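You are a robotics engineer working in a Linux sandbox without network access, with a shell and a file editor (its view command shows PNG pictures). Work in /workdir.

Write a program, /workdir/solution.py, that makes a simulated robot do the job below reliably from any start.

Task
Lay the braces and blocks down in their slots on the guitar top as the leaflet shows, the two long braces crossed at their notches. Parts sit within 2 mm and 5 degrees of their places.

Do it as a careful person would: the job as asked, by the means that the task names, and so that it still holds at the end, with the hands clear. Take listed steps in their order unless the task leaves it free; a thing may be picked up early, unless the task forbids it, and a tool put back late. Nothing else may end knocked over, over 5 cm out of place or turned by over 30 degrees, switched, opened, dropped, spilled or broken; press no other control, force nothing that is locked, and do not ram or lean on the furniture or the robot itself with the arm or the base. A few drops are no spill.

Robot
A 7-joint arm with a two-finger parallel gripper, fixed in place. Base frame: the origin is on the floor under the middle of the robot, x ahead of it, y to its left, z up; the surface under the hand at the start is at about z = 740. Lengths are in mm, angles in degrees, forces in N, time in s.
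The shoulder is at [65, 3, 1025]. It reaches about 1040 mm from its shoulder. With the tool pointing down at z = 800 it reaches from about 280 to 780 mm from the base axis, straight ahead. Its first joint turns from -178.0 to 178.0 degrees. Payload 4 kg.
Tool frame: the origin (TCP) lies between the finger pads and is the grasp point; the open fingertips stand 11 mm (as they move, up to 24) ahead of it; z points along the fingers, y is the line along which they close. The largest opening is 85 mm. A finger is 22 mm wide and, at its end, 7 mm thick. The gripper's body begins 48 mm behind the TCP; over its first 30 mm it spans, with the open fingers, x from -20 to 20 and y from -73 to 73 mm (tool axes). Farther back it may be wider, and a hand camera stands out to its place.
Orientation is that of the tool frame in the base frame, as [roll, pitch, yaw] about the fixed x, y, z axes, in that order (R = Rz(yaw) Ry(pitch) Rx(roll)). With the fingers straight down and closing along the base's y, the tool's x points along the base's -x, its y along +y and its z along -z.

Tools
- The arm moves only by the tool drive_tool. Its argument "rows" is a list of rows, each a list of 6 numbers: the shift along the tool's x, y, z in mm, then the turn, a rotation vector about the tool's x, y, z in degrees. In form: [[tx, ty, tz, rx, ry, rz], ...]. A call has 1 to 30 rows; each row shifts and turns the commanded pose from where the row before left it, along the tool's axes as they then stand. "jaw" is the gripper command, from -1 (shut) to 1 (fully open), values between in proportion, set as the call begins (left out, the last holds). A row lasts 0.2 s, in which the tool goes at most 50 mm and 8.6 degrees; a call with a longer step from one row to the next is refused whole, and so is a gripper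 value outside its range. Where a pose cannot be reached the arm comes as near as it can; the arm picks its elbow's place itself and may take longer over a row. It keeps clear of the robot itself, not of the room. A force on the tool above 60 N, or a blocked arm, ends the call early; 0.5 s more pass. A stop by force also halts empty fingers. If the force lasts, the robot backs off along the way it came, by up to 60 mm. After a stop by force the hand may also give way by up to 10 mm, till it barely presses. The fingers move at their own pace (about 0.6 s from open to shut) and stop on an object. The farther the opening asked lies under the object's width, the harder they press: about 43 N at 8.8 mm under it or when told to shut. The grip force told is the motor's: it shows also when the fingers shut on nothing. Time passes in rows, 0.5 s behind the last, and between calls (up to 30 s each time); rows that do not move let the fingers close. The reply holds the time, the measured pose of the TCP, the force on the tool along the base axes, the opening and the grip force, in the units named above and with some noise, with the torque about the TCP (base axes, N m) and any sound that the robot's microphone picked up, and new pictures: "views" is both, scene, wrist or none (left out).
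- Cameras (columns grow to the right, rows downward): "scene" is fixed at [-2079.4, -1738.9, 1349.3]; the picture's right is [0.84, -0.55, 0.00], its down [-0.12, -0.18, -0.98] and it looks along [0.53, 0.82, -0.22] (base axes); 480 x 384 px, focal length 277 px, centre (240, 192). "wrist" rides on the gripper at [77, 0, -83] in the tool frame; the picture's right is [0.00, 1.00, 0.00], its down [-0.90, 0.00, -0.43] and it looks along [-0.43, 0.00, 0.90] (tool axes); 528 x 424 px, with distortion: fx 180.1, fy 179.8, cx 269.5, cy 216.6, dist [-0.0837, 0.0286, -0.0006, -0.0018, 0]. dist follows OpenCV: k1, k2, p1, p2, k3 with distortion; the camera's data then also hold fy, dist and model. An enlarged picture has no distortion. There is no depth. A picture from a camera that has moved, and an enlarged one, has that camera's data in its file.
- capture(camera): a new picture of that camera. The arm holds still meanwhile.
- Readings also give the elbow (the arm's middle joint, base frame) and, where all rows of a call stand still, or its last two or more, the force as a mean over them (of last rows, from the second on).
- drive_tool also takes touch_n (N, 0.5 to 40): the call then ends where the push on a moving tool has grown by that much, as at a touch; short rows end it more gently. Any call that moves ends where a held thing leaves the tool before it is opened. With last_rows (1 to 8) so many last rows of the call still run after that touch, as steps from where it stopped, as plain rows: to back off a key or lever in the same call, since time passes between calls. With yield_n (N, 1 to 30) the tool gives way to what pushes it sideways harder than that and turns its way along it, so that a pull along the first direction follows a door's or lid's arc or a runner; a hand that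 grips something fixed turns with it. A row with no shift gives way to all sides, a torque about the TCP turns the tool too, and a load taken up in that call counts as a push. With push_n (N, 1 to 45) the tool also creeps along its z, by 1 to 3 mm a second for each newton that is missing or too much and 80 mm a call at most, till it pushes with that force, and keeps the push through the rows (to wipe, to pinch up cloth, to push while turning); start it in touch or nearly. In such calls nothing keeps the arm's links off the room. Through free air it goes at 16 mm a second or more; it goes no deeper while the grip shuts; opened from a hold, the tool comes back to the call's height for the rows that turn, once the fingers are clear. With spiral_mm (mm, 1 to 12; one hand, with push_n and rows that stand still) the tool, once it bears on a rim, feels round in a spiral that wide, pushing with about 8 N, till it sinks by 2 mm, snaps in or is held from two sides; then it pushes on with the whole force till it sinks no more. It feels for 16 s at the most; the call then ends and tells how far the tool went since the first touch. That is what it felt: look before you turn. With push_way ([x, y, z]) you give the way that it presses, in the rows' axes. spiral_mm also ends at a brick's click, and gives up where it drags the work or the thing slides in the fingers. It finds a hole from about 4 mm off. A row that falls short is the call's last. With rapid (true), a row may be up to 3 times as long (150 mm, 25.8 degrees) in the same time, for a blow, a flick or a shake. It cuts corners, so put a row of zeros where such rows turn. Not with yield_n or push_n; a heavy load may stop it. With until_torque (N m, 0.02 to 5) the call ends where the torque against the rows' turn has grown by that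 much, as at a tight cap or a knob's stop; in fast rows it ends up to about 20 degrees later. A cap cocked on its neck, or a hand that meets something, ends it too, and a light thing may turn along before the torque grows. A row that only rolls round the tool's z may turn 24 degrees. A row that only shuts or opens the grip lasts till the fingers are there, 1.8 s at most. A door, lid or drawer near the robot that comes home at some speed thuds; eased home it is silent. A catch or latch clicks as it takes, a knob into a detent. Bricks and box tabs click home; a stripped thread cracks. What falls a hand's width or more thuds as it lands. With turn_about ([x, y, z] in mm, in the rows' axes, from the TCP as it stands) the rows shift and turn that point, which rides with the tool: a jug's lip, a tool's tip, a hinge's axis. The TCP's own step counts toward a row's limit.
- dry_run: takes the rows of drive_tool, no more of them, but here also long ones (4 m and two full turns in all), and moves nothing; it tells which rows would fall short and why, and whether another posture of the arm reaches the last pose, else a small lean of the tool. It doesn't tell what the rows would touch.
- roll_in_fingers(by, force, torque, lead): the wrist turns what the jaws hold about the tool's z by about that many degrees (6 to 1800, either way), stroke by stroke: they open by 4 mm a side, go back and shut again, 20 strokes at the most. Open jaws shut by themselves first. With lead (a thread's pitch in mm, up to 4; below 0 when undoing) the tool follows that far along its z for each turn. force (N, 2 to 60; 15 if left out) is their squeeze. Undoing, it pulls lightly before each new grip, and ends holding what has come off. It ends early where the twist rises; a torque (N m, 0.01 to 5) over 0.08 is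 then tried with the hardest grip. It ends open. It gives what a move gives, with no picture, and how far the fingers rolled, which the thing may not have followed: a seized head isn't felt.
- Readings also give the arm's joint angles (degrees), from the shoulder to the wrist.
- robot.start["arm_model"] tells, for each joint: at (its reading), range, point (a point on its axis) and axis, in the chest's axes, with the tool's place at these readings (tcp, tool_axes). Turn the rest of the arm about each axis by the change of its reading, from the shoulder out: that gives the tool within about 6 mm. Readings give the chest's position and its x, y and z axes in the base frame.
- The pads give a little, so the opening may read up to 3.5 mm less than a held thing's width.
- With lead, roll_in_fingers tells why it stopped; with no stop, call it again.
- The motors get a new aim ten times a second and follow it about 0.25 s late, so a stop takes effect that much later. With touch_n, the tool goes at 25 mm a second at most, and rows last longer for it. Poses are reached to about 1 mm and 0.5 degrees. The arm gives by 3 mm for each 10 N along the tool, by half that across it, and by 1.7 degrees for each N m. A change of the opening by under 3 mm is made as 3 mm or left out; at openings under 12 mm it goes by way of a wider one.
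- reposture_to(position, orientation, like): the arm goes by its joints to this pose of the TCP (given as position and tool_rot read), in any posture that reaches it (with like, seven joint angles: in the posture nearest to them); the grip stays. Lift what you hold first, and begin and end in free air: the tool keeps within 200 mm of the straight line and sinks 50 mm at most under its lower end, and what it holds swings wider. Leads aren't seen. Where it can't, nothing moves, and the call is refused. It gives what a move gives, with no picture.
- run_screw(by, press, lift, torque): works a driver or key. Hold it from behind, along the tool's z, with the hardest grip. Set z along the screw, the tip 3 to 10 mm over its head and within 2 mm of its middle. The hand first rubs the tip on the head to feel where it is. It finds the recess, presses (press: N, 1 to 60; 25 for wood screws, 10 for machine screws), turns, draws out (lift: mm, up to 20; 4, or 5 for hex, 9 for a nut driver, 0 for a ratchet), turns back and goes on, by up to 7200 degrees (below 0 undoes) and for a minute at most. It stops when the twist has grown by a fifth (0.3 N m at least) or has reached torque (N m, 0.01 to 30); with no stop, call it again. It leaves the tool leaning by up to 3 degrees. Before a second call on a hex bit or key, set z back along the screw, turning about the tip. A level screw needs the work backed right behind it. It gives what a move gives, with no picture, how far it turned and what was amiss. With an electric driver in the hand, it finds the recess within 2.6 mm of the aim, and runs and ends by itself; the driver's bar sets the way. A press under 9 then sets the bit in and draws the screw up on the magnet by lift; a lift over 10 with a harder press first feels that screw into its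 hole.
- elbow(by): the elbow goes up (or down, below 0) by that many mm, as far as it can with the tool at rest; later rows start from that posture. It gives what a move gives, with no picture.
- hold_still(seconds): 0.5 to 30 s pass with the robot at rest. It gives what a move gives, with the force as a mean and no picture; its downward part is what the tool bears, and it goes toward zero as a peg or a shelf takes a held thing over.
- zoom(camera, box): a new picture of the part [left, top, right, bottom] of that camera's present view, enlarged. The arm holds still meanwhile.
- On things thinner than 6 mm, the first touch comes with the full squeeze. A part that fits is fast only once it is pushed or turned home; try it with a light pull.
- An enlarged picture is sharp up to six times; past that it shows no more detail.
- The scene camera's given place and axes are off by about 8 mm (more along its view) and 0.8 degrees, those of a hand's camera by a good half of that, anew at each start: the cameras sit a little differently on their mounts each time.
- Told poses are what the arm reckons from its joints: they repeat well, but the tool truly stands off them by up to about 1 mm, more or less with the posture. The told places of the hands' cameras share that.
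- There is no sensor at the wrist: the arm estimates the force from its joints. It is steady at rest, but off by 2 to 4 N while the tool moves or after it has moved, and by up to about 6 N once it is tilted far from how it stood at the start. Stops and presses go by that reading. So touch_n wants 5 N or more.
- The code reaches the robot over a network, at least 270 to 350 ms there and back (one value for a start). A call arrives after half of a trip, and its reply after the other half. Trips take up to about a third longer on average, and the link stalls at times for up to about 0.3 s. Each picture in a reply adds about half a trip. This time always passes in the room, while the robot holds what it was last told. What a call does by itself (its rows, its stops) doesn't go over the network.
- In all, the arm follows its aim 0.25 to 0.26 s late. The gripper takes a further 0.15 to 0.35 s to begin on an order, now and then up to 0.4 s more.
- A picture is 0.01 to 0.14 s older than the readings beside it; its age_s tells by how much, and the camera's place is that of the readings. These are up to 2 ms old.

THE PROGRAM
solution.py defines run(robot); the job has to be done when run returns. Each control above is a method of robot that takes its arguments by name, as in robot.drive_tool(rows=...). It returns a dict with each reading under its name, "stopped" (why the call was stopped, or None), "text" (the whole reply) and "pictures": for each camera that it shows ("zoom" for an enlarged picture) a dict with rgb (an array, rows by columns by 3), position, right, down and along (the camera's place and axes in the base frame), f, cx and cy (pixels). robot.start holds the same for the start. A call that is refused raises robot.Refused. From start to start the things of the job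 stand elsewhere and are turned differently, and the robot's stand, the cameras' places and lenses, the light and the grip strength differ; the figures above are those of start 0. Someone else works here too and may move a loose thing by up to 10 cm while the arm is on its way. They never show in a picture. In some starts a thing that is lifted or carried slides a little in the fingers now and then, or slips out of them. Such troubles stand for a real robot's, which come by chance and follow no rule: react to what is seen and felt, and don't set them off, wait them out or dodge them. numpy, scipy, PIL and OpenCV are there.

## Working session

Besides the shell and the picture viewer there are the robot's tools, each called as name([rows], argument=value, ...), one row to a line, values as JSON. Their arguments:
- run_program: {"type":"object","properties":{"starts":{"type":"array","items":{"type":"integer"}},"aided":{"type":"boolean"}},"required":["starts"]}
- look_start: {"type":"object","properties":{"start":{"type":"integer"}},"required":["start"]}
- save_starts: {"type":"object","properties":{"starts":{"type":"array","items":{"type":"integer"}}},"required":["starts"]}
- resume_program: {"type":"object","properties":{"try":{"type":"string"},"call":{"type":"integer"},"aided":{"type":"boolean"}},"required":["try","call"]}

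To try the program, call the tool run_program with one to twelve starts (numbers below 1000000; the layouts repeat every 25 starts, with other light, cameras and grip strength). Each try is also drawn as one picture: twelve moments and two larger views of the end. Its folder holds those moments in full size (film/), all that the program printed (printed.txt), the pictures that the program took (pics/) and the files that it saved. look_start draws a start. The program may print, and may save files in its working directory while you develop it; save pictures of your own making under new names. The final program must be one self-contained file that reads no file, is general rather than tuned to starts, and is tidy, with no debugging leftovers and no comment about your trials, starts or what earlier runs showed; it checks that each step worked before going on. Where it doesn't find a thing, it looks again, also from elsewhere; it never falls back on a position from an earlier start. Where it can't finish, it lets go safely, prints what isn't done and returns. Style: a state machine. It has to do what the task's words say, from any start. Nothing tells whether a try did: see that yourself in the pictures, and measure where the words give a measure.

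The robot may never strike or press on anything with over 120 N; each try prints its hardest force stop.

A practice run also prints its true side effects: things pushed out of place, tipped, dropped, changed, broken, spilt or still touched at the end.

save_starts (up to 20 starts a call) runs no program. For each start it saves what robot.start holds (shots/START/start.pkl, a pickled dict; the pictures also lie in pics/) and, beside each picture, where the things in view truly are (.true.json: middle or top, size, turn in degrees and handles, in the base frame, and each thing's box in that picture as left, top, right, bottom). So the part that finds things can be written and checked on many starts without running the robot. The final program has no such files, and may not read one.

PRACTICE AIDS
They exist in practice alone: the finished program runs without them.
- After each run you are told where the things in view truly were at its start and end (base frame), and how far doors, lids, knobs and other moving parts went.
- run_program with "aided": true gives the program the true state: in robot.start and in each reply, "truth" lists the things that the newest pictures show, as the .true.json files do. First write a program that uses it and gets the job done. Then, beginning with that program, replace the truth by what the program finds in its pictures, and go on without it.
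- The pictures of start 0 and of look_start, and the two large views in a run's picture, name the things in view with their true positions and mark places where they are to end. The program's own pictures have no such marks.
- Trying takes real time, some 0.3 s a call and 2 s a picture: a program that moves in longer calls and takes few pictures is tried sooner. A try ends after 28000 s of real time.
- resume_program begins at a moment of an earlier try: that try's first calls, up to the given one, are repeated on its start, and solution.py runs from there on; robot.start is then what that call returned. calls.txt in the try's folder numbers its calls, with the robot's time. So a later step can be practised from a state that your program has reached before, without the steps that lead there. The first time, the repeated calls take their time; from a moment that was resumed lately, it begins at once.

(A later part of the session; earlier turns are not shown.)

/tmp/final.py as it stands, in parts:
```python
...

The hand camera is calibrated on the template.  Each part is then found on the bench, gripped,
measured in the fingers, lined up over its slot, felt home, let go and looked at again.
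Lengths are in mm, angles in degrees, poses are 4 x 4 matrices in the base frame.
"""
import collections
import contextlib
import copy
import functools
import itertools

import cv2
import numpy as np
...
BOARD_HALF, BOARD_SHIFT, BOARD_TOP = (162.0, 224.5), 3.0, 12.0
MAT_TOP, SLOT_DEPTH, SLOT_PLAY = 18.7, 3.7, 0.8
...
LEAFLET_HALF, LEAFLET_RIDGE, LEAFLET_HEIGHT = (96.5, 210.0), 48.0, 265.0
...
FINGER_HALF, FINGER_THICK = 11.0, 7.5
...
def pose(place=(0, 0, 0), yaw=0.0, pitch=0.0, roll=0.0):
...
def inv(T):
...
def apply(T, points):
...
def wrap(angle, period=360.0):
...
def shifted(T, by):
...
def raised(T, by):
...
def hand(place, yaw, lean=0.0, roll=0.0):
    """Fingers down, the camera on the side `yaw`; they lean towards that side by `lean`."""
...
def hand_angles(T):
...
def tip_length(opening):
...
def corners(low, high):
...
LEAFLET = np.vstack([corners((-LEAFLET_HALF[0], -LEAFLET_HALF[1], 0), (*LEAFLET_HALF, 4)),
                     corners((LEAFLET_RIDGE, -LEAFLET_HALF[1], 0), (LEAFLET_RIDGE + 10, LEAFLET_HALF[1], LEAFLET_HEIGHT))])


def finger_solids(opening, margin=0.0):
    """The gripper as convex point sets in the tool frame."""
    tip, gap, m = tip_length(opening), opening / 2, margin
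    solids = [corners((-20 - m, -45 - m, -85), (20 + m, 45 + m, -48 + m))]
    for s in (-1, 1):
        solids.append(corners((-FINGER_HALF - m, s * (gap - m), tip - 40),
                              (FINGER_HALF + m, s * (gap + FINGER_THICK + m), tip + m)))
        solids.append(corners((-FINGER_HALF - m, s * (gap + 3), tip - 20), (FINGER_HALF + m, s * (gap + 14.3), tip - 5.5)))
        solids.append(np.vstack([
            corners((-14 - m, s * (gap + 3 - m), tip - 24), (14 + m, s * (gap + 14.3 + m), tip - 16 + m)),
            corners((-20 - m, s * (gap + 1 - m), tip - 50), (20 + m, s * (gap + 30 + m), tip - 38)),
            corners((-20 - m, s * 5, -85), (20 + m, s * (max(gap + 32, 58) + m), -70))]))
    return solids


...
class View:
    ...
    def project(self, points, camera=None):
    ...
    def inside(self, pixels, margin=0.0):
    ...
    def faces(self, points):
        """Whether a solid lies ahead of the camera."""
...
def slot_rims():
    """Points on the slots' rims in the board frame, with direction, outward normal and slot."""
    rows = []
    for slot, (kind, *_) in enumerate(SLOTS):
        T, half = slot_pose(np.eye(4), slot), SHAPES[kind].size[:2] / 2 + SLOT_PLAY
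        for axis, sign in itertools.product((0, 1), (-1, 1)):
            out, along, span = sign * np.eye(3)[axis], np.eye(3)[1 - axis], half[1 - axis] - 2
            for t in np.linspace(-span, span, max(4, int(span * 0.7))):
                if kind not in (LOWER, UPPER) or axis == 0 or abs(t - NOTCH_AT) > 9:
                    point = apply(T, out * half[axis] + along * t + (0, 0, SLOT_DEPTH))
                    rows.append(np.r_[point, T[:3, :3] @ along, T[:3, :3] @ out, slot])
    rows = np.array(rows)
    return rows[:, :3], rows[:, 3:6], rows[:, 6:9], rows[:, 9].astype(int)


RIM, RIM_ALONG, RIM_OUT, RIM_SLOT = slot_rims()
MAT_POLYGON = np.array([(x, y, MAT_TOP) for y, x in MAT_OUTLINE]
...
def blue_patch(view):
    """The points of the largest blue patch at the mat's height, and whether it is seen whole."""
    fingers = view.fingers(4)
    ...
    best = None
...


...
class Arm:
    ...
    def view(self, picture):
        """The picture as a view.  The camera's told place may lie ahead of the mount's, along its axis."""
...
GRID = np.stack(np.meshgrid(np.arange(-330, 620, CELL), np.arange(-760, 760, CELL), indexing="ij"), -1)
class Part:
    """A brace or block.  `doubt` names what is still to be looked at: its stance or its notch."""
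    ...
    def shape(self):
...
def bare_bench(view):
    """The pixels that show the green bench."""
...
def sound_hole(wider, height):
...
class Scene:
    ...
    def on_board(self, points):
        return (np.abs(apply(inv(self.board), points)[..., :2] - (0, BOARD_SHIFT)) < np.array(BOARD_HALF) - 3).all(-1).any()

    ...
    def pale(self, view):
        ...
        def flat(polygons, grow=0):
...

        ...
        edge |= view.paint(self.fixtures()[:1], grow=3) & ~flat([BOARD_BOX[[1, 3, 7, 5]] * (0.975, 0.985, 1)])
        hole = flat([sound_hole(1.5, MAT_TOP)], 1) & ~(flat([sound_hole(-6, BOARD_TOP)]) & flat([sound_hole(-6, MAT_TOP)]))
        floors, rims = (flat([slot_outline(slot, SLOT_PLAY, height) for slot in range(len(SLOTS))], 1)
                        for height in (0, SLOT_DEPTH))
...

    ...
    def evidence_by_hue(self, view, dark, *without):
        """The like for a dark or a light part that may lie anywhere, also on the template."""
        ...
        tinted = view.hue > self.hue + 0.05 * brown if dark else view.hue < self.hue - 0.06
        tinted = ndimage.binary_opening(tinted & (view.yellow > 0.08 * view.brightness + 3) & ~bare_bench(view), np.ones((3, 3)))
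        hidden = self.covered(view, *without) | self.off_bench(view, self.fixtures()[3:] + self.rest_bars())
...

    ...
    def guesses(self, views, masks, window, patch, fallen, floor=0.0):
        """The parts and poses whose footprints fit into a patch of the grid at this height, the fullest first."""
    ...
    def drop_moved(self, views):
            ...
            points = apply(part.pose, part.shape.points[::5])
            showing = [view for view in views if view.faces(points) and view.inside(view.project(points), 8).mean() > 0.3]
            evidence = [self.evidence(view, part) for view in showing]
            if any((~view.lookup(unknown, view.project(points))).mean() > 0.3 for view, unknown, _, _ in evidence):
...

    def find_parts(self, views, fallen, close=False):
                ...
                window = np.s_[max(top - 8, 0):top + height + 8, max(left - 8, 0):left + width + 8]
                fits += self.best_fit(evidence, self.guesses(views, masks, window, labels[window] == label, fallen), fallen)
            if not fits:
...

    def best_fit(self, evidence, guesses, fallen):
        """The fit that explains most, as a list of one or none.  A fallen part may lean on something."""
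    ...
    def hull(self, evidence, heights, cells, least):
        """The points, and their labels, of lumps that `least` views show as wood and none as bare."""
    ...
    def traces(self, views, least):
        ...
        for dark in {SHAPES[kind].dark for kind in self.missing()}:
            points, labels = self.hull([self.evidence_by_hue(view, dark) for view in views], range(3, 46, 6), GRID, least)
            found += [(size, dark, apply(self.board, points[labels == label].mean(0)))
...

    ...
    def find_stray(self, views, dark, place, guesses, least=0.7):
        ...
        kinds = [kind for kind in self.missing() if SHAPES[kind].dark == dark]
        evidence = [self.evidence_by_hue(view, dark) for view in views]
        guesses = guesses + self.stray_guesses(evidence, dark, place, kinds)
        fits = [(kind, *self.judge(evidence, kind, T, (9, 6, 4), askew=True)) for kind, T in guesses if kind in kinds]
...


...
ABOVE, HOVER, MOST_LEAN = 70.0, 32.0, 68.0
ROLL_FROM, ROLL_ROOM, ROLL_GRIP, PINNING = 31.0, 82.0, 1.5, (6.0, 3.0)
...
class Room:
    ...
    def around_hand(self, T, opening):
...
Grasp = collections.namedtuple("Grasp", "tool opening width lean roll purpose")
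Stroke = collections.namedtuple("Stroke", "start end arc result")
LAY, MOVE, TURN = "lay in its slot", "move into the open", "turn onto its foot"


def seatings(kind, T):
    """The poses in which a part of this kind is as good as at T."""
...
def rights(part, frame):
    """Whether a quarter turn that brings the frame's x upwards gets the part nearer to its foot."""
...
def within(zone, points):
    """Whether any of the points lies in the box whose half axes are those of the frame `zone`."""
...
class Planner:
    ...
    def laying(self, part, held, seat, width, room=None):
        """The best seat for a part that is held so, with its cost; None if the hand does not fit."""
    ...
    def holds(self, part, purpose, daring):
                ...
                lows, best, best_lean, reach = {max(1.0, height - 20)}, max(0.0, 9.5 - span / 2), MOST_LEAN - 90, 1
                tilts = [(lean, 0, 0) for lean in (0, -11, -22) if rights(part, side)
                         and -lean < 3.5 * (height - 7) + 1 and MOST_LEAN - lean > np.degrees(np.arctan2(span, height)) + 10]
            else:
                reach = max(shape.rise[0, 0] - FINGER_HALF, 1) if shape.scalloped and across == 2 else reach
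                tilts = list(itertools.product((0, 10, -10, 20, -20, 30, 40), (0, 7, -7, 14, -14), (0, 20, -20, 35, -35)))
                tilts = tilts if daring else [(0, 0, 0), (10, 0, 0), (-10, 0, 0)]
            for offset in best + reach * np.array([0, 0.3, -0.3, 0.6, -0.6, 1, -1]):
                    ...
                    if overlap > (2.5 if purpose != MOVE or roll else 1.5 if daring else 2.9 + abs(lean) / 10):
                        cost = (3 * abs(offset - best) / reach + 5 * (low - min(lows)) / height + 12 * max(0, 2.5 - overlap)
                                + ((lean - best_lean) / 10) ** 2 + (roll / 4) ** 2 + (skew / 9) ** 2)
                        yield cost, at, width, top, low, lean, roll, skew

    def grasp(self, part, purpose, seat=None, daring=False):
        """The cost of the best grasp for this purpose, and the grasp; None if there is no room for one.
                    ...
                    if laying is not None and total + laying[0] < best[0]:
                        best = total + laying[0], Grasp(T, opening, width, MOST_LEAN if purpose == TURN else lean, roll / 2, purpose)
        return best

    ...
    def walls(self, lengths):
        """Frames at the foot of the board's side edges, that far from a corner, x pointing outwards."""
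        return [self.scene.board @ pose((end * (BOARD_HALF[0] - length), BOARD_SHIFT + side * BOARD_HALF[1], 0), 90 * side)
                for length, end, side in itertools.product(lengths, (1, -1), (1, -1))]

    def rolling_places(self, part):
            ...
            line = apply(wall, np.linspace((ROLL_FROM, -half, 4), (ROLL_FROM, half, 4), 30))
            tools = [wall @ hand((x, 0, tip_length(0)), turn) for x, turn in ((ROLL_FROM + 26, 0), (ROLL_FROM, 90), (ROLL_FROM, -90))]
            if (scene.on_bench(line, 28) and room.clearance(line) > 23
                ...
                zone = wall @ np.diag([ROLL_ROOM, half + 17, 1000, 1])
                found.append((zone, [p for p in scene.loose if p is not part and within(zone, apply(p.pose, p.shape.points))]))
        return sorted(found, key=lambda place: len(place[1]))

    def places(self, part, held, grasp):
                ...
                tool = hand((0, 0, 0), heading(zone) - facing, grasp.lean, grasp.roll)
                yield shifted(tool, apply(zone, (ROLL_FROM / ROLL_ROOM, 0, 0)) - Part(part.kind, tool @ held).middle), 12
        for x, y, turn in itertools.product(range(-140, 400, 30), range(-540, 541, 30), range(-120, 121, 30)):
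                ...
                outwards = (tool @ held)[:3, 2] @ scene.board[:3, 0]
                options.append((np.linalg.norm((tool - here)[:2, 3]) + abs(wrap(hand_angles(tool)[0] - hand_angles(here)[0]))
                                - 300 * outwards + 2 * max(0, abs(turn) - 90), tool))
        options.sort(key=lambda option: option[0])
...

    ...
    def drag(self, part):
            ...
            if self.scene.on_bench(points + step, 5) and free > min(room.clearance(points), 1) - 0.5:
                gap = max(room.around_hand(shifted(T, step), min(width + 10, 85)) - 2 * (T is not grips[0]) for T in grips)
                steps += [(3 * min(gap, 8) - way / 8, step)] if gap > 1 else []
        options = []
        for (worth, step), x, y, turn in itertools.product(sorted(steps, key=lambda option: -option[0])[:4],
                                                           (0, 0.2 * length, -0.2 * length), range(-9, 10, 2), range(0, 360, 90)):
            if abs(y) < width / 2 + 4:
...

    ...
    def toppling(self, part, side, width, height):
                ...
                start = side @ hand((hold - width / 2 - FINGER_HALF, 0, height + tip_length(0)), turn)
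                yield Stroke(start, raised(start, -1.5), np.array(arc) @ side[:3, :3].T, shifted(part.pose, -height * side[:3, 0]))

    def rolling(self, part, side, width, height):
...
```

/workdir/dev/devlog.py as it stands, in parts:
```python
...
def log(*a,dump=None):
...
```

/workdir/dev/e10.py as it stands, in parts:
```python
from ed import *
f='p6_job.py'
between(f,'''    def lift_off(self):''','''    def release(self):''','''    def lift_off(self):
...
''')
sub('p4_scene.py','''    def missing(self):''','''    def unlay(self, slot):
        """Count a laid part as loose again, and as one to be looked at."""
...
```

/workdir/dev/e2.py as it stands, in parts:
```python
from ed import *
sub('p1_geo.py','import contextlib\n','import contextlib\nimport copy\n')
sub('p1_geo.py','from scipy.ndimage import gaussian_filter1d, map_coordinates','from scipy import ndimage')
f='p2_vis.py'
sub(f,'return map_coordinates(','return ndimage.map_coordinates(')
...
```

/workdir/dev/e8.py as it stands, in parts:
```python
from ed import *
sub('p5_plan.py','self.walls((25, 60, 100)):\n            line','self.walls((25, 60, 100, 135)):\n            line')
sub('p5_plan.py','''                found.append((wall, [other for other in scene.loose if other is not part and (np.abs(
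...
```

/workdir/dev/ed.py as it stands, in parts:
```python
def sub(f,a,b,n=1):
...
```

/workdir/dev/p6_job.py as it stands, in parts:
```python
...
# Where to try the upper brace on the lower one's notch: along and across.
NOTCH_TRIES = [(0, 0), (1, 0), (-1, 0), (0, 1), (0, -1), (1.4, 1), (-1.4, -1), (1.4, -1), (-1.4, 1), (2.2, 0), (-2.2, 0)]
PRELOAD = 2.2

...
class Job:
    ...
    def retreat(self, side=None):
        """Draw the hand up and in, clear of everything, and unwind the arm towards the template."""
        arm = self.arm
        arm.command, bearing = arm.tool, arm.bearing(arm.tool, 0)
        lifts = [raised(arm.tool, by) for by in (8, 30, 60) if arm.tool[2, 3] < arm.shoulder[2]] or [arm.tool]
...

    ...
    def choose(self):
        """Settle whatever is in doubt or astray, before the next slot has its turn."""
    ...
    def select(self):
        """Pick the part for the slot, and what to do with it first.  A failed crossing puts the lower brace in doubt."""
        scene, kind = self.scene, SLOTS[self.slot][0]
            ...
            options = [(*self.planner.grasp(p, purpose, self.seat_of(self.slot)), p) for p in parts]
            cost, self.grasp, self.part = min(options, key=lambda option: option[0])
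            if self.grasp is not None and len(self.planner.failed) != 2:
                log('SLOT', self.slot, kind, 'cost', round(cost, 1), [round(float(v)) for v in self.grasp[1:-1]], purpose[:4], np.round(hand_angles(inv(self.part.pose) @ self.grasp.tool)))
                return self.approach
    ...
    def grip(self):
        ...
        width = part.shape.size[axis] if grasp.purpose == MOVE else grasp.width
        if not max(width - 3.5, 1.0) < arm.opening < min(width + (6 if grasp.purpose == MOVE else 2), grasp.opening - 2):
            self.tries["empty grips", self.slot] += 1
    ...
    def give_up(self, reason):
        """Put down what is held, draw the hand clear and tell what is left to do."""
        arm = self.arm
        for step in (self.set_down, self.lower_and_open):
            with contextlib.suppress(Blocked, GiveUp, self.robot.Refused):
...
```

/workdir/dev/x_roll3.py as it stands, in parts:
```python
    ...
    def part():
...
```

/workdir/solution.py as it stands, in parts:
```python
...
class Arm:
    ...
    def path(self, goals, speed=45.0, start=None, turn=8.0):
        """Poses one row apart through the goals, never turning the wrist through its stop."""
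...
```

```bash
cd /workdir/dev; python3 - <<'E'
from ed import *
sub('p1_geo.py','''                     corners((LEAFLET_RIDGE, -LEAFLET_HALF[1], 0), (LEAFLET_RIDGE + 10, LEAFLET_HALF[1], LEAFLET_HEIGHT))])''',
'''                     corners((LEAFLET_RIDGE, -LEAFLET_HALF[1], 0),
                             (LEAFLET_RIDGE + 10, LEAFLET_HALF[1], LEAFLET_HEIGHT))])''')
sub('p1_geo.py','''        solids.append(corners((-FINGER_HALF - m, s * (gap + 3), tip - 20), (FINGER_HALF + m, s * (gap + 14.3), tip - 5.5)))''',
'''        solids.append(corners((-FINGER_HALF - m, s * (gap + 3), tip - 20),
                              (FINGER_HALF + m, s * (gap + 14.3), tip - 5.5)))''')
sub('p2_vis.py','''in the board frame, with direction, outward normal and slot."""''','''in the board frame, with direction and outward normal."""''')
sub('p2_vis.py','''T[:3, :3] @ out, slot])
    rows = np.array(rows)
    return rows[:, :3], rows[:, 3:6], rows[:, 6:9], rows[:, 9].astype(int)


RIM, RIM_ALONG, RIM_OUT, RIM_SLOT = slot_rims()''','''T[:3, :3] @ out])
    return np.split(np.array(rows), 3, axis=1)


RIM, RIM_ALONG, RIM_OUT = slot_rims()''')
sub('p2_vis.py','''largest blue patch at the mat's height, and whether it is seen whole."""''','''largest blue patch at the mat's height; None if there is none."""''')
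sub('p4_scene.py','''        return (np.abs(apply(inv(self.board), points)[..., :2] - (0, BOARD_SHIFT)) < np.array(BOARD_HALF) - 3).all(-1).any()''',
'''        from_middle = np.abs(apply(inv(self.board), points)[..., :2] - (0, BOARD_SHIFT))
        return (from_middle < np.array(BOARD_HALF) - 3).all(-1).any()''')
sub('p4_scene.py','''        hole = flat([sound_hole(1.5, MAT_TOP)], 1) & ~(flat([sound_hole(-6, BOARD_TOP)]) & flat([sound_hole(-6, MAT_TOP)]))''',
'''        hole = flat([sound_hole(1.5, MAT_TOP)], 1)
        hole &= ~(flat([sound_hole(-6, BOARD_TOP)]) & flat([sound_hole(-6, MAT_TOP)]))''')
sub('p4_scene.py','''        tinted = ndimage.binary_opening(tinted & (view.yellow > 0.08 * view.brightness + 3) & ~bare_bench(view), np.ones((3, 3)))''',
'''        tinted &= (view.yellow > 0.08 * view.brightness + 3) & ~bare_bench(view)
        tinted = ndimage.binary_opening(tinted, np.ones((3, 3)))''')
sub('p4_scene.py','''            showing = [view for view in views if view.faces(points) and view.inside(view.project(points), 8).mean() > 0.3]
            evidence = [self.evidence(view, part) for view in showing]''',
'''            evidence = [self.evidence(view, part) for view in views
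                        if view.faces(points) and view.inside(view.project(points), 8).mean() > 0.3]''')
sub('p4_scene.py','''                fits += self.best_fit(evidence, self.guesses(views, masks, window, labels[window] == label, fallen), fallen)''',
'''                guesses = self.guesses(views, masks, window, labels[window] == label, fallen)
                fits += self.best_fit(evidence, guesses, fallen)''')
sub('p4_scene.py','''            points, labels = self.hull([self.evidence_by_hue(view, dark) for view in views], range(3, 46, 6), GRID, least)''',
'''            evidence = [self.evidence_by_hue(view, dark) for view in views]
            points, labels = self.hull(evidence, range(3, 46, 6), GRID, least)''')
sub('p5_plan.py','''                tilts = [(lean, 0, 0) for lean in (0, -11, -22) if rights(part, side)
                         and -lean < 3.5 * (height - 7) + 1 and MOST_LEAN - lean > np.degrees(np.arctan2(span, height)) + 10]''',
'''                tips_at = np.degrees(np.arctan2(span, height))
                tilts = [(lean, 0, 0) for lean in (0, -11, -22)
                         if rights(part, side) and -lean < 3.5 * (height - 7) + 1 and MOST_LEAN - lean > tips_at + 10]''')
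sub('p5_plan.py','''                tilts = list(itertools.product((0, 10, -10, 20, -20, 30, 40), (0, 7, -7, 14, -14), (0, 20, -20, 35, -35)))
                tilts = tilts if daring else [(0, 0, 0), (10, 0, 0), (-10, 0, 0)]''',
'''                tilts = DARING_TILTS if daring else [(0, 0, 0), (10, 0, 0), (-10, 0, 0)]''')
sub('p5_plan.py','''LAY, MOVE, TURN = "lay in its slot", "move into the open", "turn onto its foot"
''','''LAY, MOVE, TURN = "lay in its slot", "move into the open", "turn onto its foot"
# Lean, roll and skew of the hand, for parts that are hard to get at.
DARING_TILTS = list(itertools.product((0, 10, -10, 20, -20, 30, 40), (0, 7, -7, 14, -14), (0, 20, -20, 35, -35)))
''')
sub('p5_plan.py','''                        cost = (3 * abs(offset - best) / reach + 5 * (low - min(lows)) / height + 12 * max(0, 2.5 - overlap)
                                + ((lean - best_lean) / 10) ** 2 + (roll / 4) ** 2 + (skew / 9) ** 2)''',
'''                        cost = (3 * abs(offset - best) / reach + 5 * (low - min(lows)) / height
                                + 12 * max(0, 2.5 - overlap) + ((lean - best_lean) / 10) ** 2
                                + (roll / 4) ** 2 + (skew / 9) ** 2)''')
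sub('p5_plan.py','''                        best = total + laying[0], Grasp(T, opening, width, MOST_LEAN if purpose == TURN else lean, roll / 2, purpose)''',
'''                        last_lean = MOST_LEAN if purpose == TURN else lean
                        best = total + laying[0], Grasp(T, opening, width, last_lean, roll / 2, purpose)''')
sub('p5_plan.py','''        return [self.scene.board @ pose((end * (BOARD_HALF[0] - length), BOARD_SHIFT + side * BOARD_HALF[1], 0), 90 * side)
''','''        deep, wide = BOARD_HALF
        return [self.scene.board @ pose((end * (deep - length), BOARD_SHIFT + side * wide, 0), 90 * side)
''')
sub('p5_plan.py','''            tools = [wall @ hand((x, 0, tip_length(0)), turn) for x, turn in ((ROLL_FROM + 26, 0), (ROLL_FROM, 90), (ROLL_FROM, -90))]''',
'''            tools = [wall @ hand((ROLL_FROM + x, 0, tip_length(0)), turn) for x, turn in ((26, 0), (0, 90), (0, -90))]''')
sub('p5_plan.py','''                found.append((zone, [p for p in scene.loose if p is not part and within(zone, apply(p.pose, p.shape.points))]))''',
'''                found.append((zone, [other for other in scene.loose
                                     if other is not part and within(zone, apply(other.pose, other.shape.points))]))''')
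sub('p5_plan.py','''                yield shifted(tool, apply(zone, (ROLL_FROM / ROLL_ROOM, 0, 0)) - Part(part.kind, tool @ held).middle), 12''',
'''                target = apply(zone, (ROLL_FROM / ROLL_ROOM, 0, 0))
                yield shifted(tool, target - Part(part.kind, tool @ held).middle), 12''')
sub('p5_plan.py','''                options.append((np.linalg.norm((tool - here)[:2, 3]) + abs(wrap(hand_angles(tool)[0] - hand_angles(here)[0]))
                                - 300 * outwards + 2 * max(0, abs(turn) - 90), tool))''',
'''                way = np.linalg.norm((tool - here)[:2, 3]) + abs(wrap(hand_angles(tool)[0] - hand_angles(here)[0]))
                options.append((way - 300 * outwards + 2 * max(0, abs(turn) - 90), tool))''')
sub('p5_plan.py','''                gap = max(room.around_hand(shifted(T, step), min(width + 10, 85)) - 2 * (T is not grips[0]) for T in grips)''',
'''                gap = max(room.around_hand(shifted(T, step), min(width + 10, 85)) - 2 * (T is not grips[0])
                          for T in grips)''')
sub('p5_plan.py','''        options = []
        for (worth, step), x, y, turn in itertools.product(sorted(steps, key=lambda option: -option[0])[:4],
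                                                           (0, 0.2 * length, -0.2 * length), range(-9, 10, 2), range(0, 360, 90)):''',
'''        options, steps = [], sorted(steps, key=lambda option: -option[0])[:4]
        for (worth, step), x, y, turn in itertools.product(steps, (0, 0.2 * length, -0.2 * length),
                                                           range(-9, 10, 2), range(0, 360, 90)):''')
sub('p5_plan.py','''                yield Stroke(start, raised(start, -1.5), np.array(arc) @ side[:3, :3].T, shifted(part.pose, -height * side[:3, 0]))''',
'''                yield Stroke(start, raised(start, -1.5), np.array(arc) @ side[:3, :3].T,
                             shifted(part.pose, -height * side[:3, 0]))''')
sub('p6_job.py','''NOTCH_TRIES = [(0, 0), (1, 0), (-1, 0), (0, 1), (0, -1), (1.4, 1), (-1.4, -1), (1.4, -1), (-1.4, 1), (2.2, 0), (-2.2, 0)]''',
'''NOTCH_TRIES = [(0, 0), (1, 0), (-1, 0), (0, 1), (0, -1),
               (1.4, 1), (-1.4, -1), (1.4, -1), (-1.4, 1), (2.2, 0), (-2.2, 0)]''')
sub('p6_job.py','''"""Pick the part for the slot, and what to do with it first.  A failed crossing puts the lower brace in doubt."""''',
'''"""Pick the part for the slot, and what to do with it.  A failed crossing puts the lower brace in doubt."""''')
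sub('p6_job.py','''        if not max(width - 3.5, 1.0) < arm.opening < min(width + (6 if grasp.purpose == MOVE else 2), grasp.opening - 2):''',
'''        widest = min(width + (6 if grasp.purpose == MOVE else 2), grasp.opening - 2)
        if not max(width - 3.5, 1.0) < arm.opening < widest:''')
sub('p6_job.py','''            cost, self.grasp, self.part = min(options''','''            _, self.grasp, self.part = min(options''')
sub('p6_job.py',"""'cost', round(cost, 1)""","""'cost', round(_, 1)""")
sub('p6_job.py','''        arm = self.arm
        log('   opening', arm.opening, arm.tool[:3, 3].round())''','''        log('   opening', self.arm.opening, self.arm.tool[:3, 3].round())''')
sub('p6_job.py','''tell what is left to do."""
        arm = self.arm
''','''tell what is left to do."""
''')
sub('p1_geo.py','''The hand camera is calibrated on the template.  Each part is then found on the bench, gripped,
measured in the fingers, lined up over its slot, felt home, let go and looked at again.
Lengths''','''The hand camera is calibrated on the template.  Each part is then found on the bench, gripped,
measured in the fingers, lined up over its slot, felt home, let go and looked at again.

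The states are the methods of `Job`, at the end of this file:
    find_template > calibrate > survey > choose
    choose > select > approach > grip > carry > rest_on_rim or cross > lower > release > press_home > check > choose
    choose > review > choose > finish
A part that is lost, has fallen over or is hemmed in goes by way of recover, search, examine,
clear_template, stand_up, make_room, push and set_down, and from there back to choose.

Lengths''')
E
python3 fin.py /tmp/final.py; grep -n '.\{121,\}' /tmp/final.py | cut -c1-170; grep -n -i 'start\|trial\|debug\|earlier\|print' /tmp/final.py | grep -v 'stroke.start\|(start\|start,\|start =' | cut -c1-150
```

```text
unused local votes count
unused local votes count
2200 lines; over 120: 0
549:        self.shoulder = np.array(robot.start["chest position"], float)
550:        self.shoulder[:2] += robot.start["arm_model"]["point"][0][:2]
553:        self.note(robot.start)
555:        offset = inv(self.tool) @ self.view(robot.start["pictures"]["wrist"]).tool
585:    def path(self, goals, speed=45.0, start=None, turn=8.0):
591:        poses, here = [], numbers(self.command if start is None else start)
665:            lens = self.view(dict(self.robot.start["pictures"]["wrist"], rgb=np.zeros((2, 2, 3))))
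754:def match_footprint(worth, size):
761:    def footprint(along_rows, along_cols, angle):
767:        model = footprint(steps, steps, angle).astype(np.float32)
772:    return (*best, footprint(np.arange(rows) - row, np.arange(cols) - col, angle))
975:        """The parts and poses whose footprints fit into a patch of the grid at this height, the fullest first."""
981:            score, cell, angle, under = match_footprint(worth, size[:2] / CELL)
1066:        """Rough poses for parts of these kinds, from the lumps of wood round a place and from their footprints."""
1157:Stroke = collections.namedtuple("Stroke", "start end arc result")
1729:        patch = blue_patch(arm.view(self.robot.start["pictures"]["wrist"]))
2059:        print("All braces and blocks lie in their slots.")
2141:        """Make the planned stroke with the shut fingers, its height taken from a touch at its start."""
2184:        print(f"Not finished: {reason}. Not laid:",
```

```bash
cd /workdir/dev; python3 fin.py && cp /workdir/solution.py /workdir/final_v1.py && python3 -c "
import sys; sys.path.insert(0,'/workdir'); import solution; print('ok')"; rm -rf /workdir/__pycache__
```

```text
unused local votes count
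unused local votes count
2200 lines; over 120: 0
ok
```

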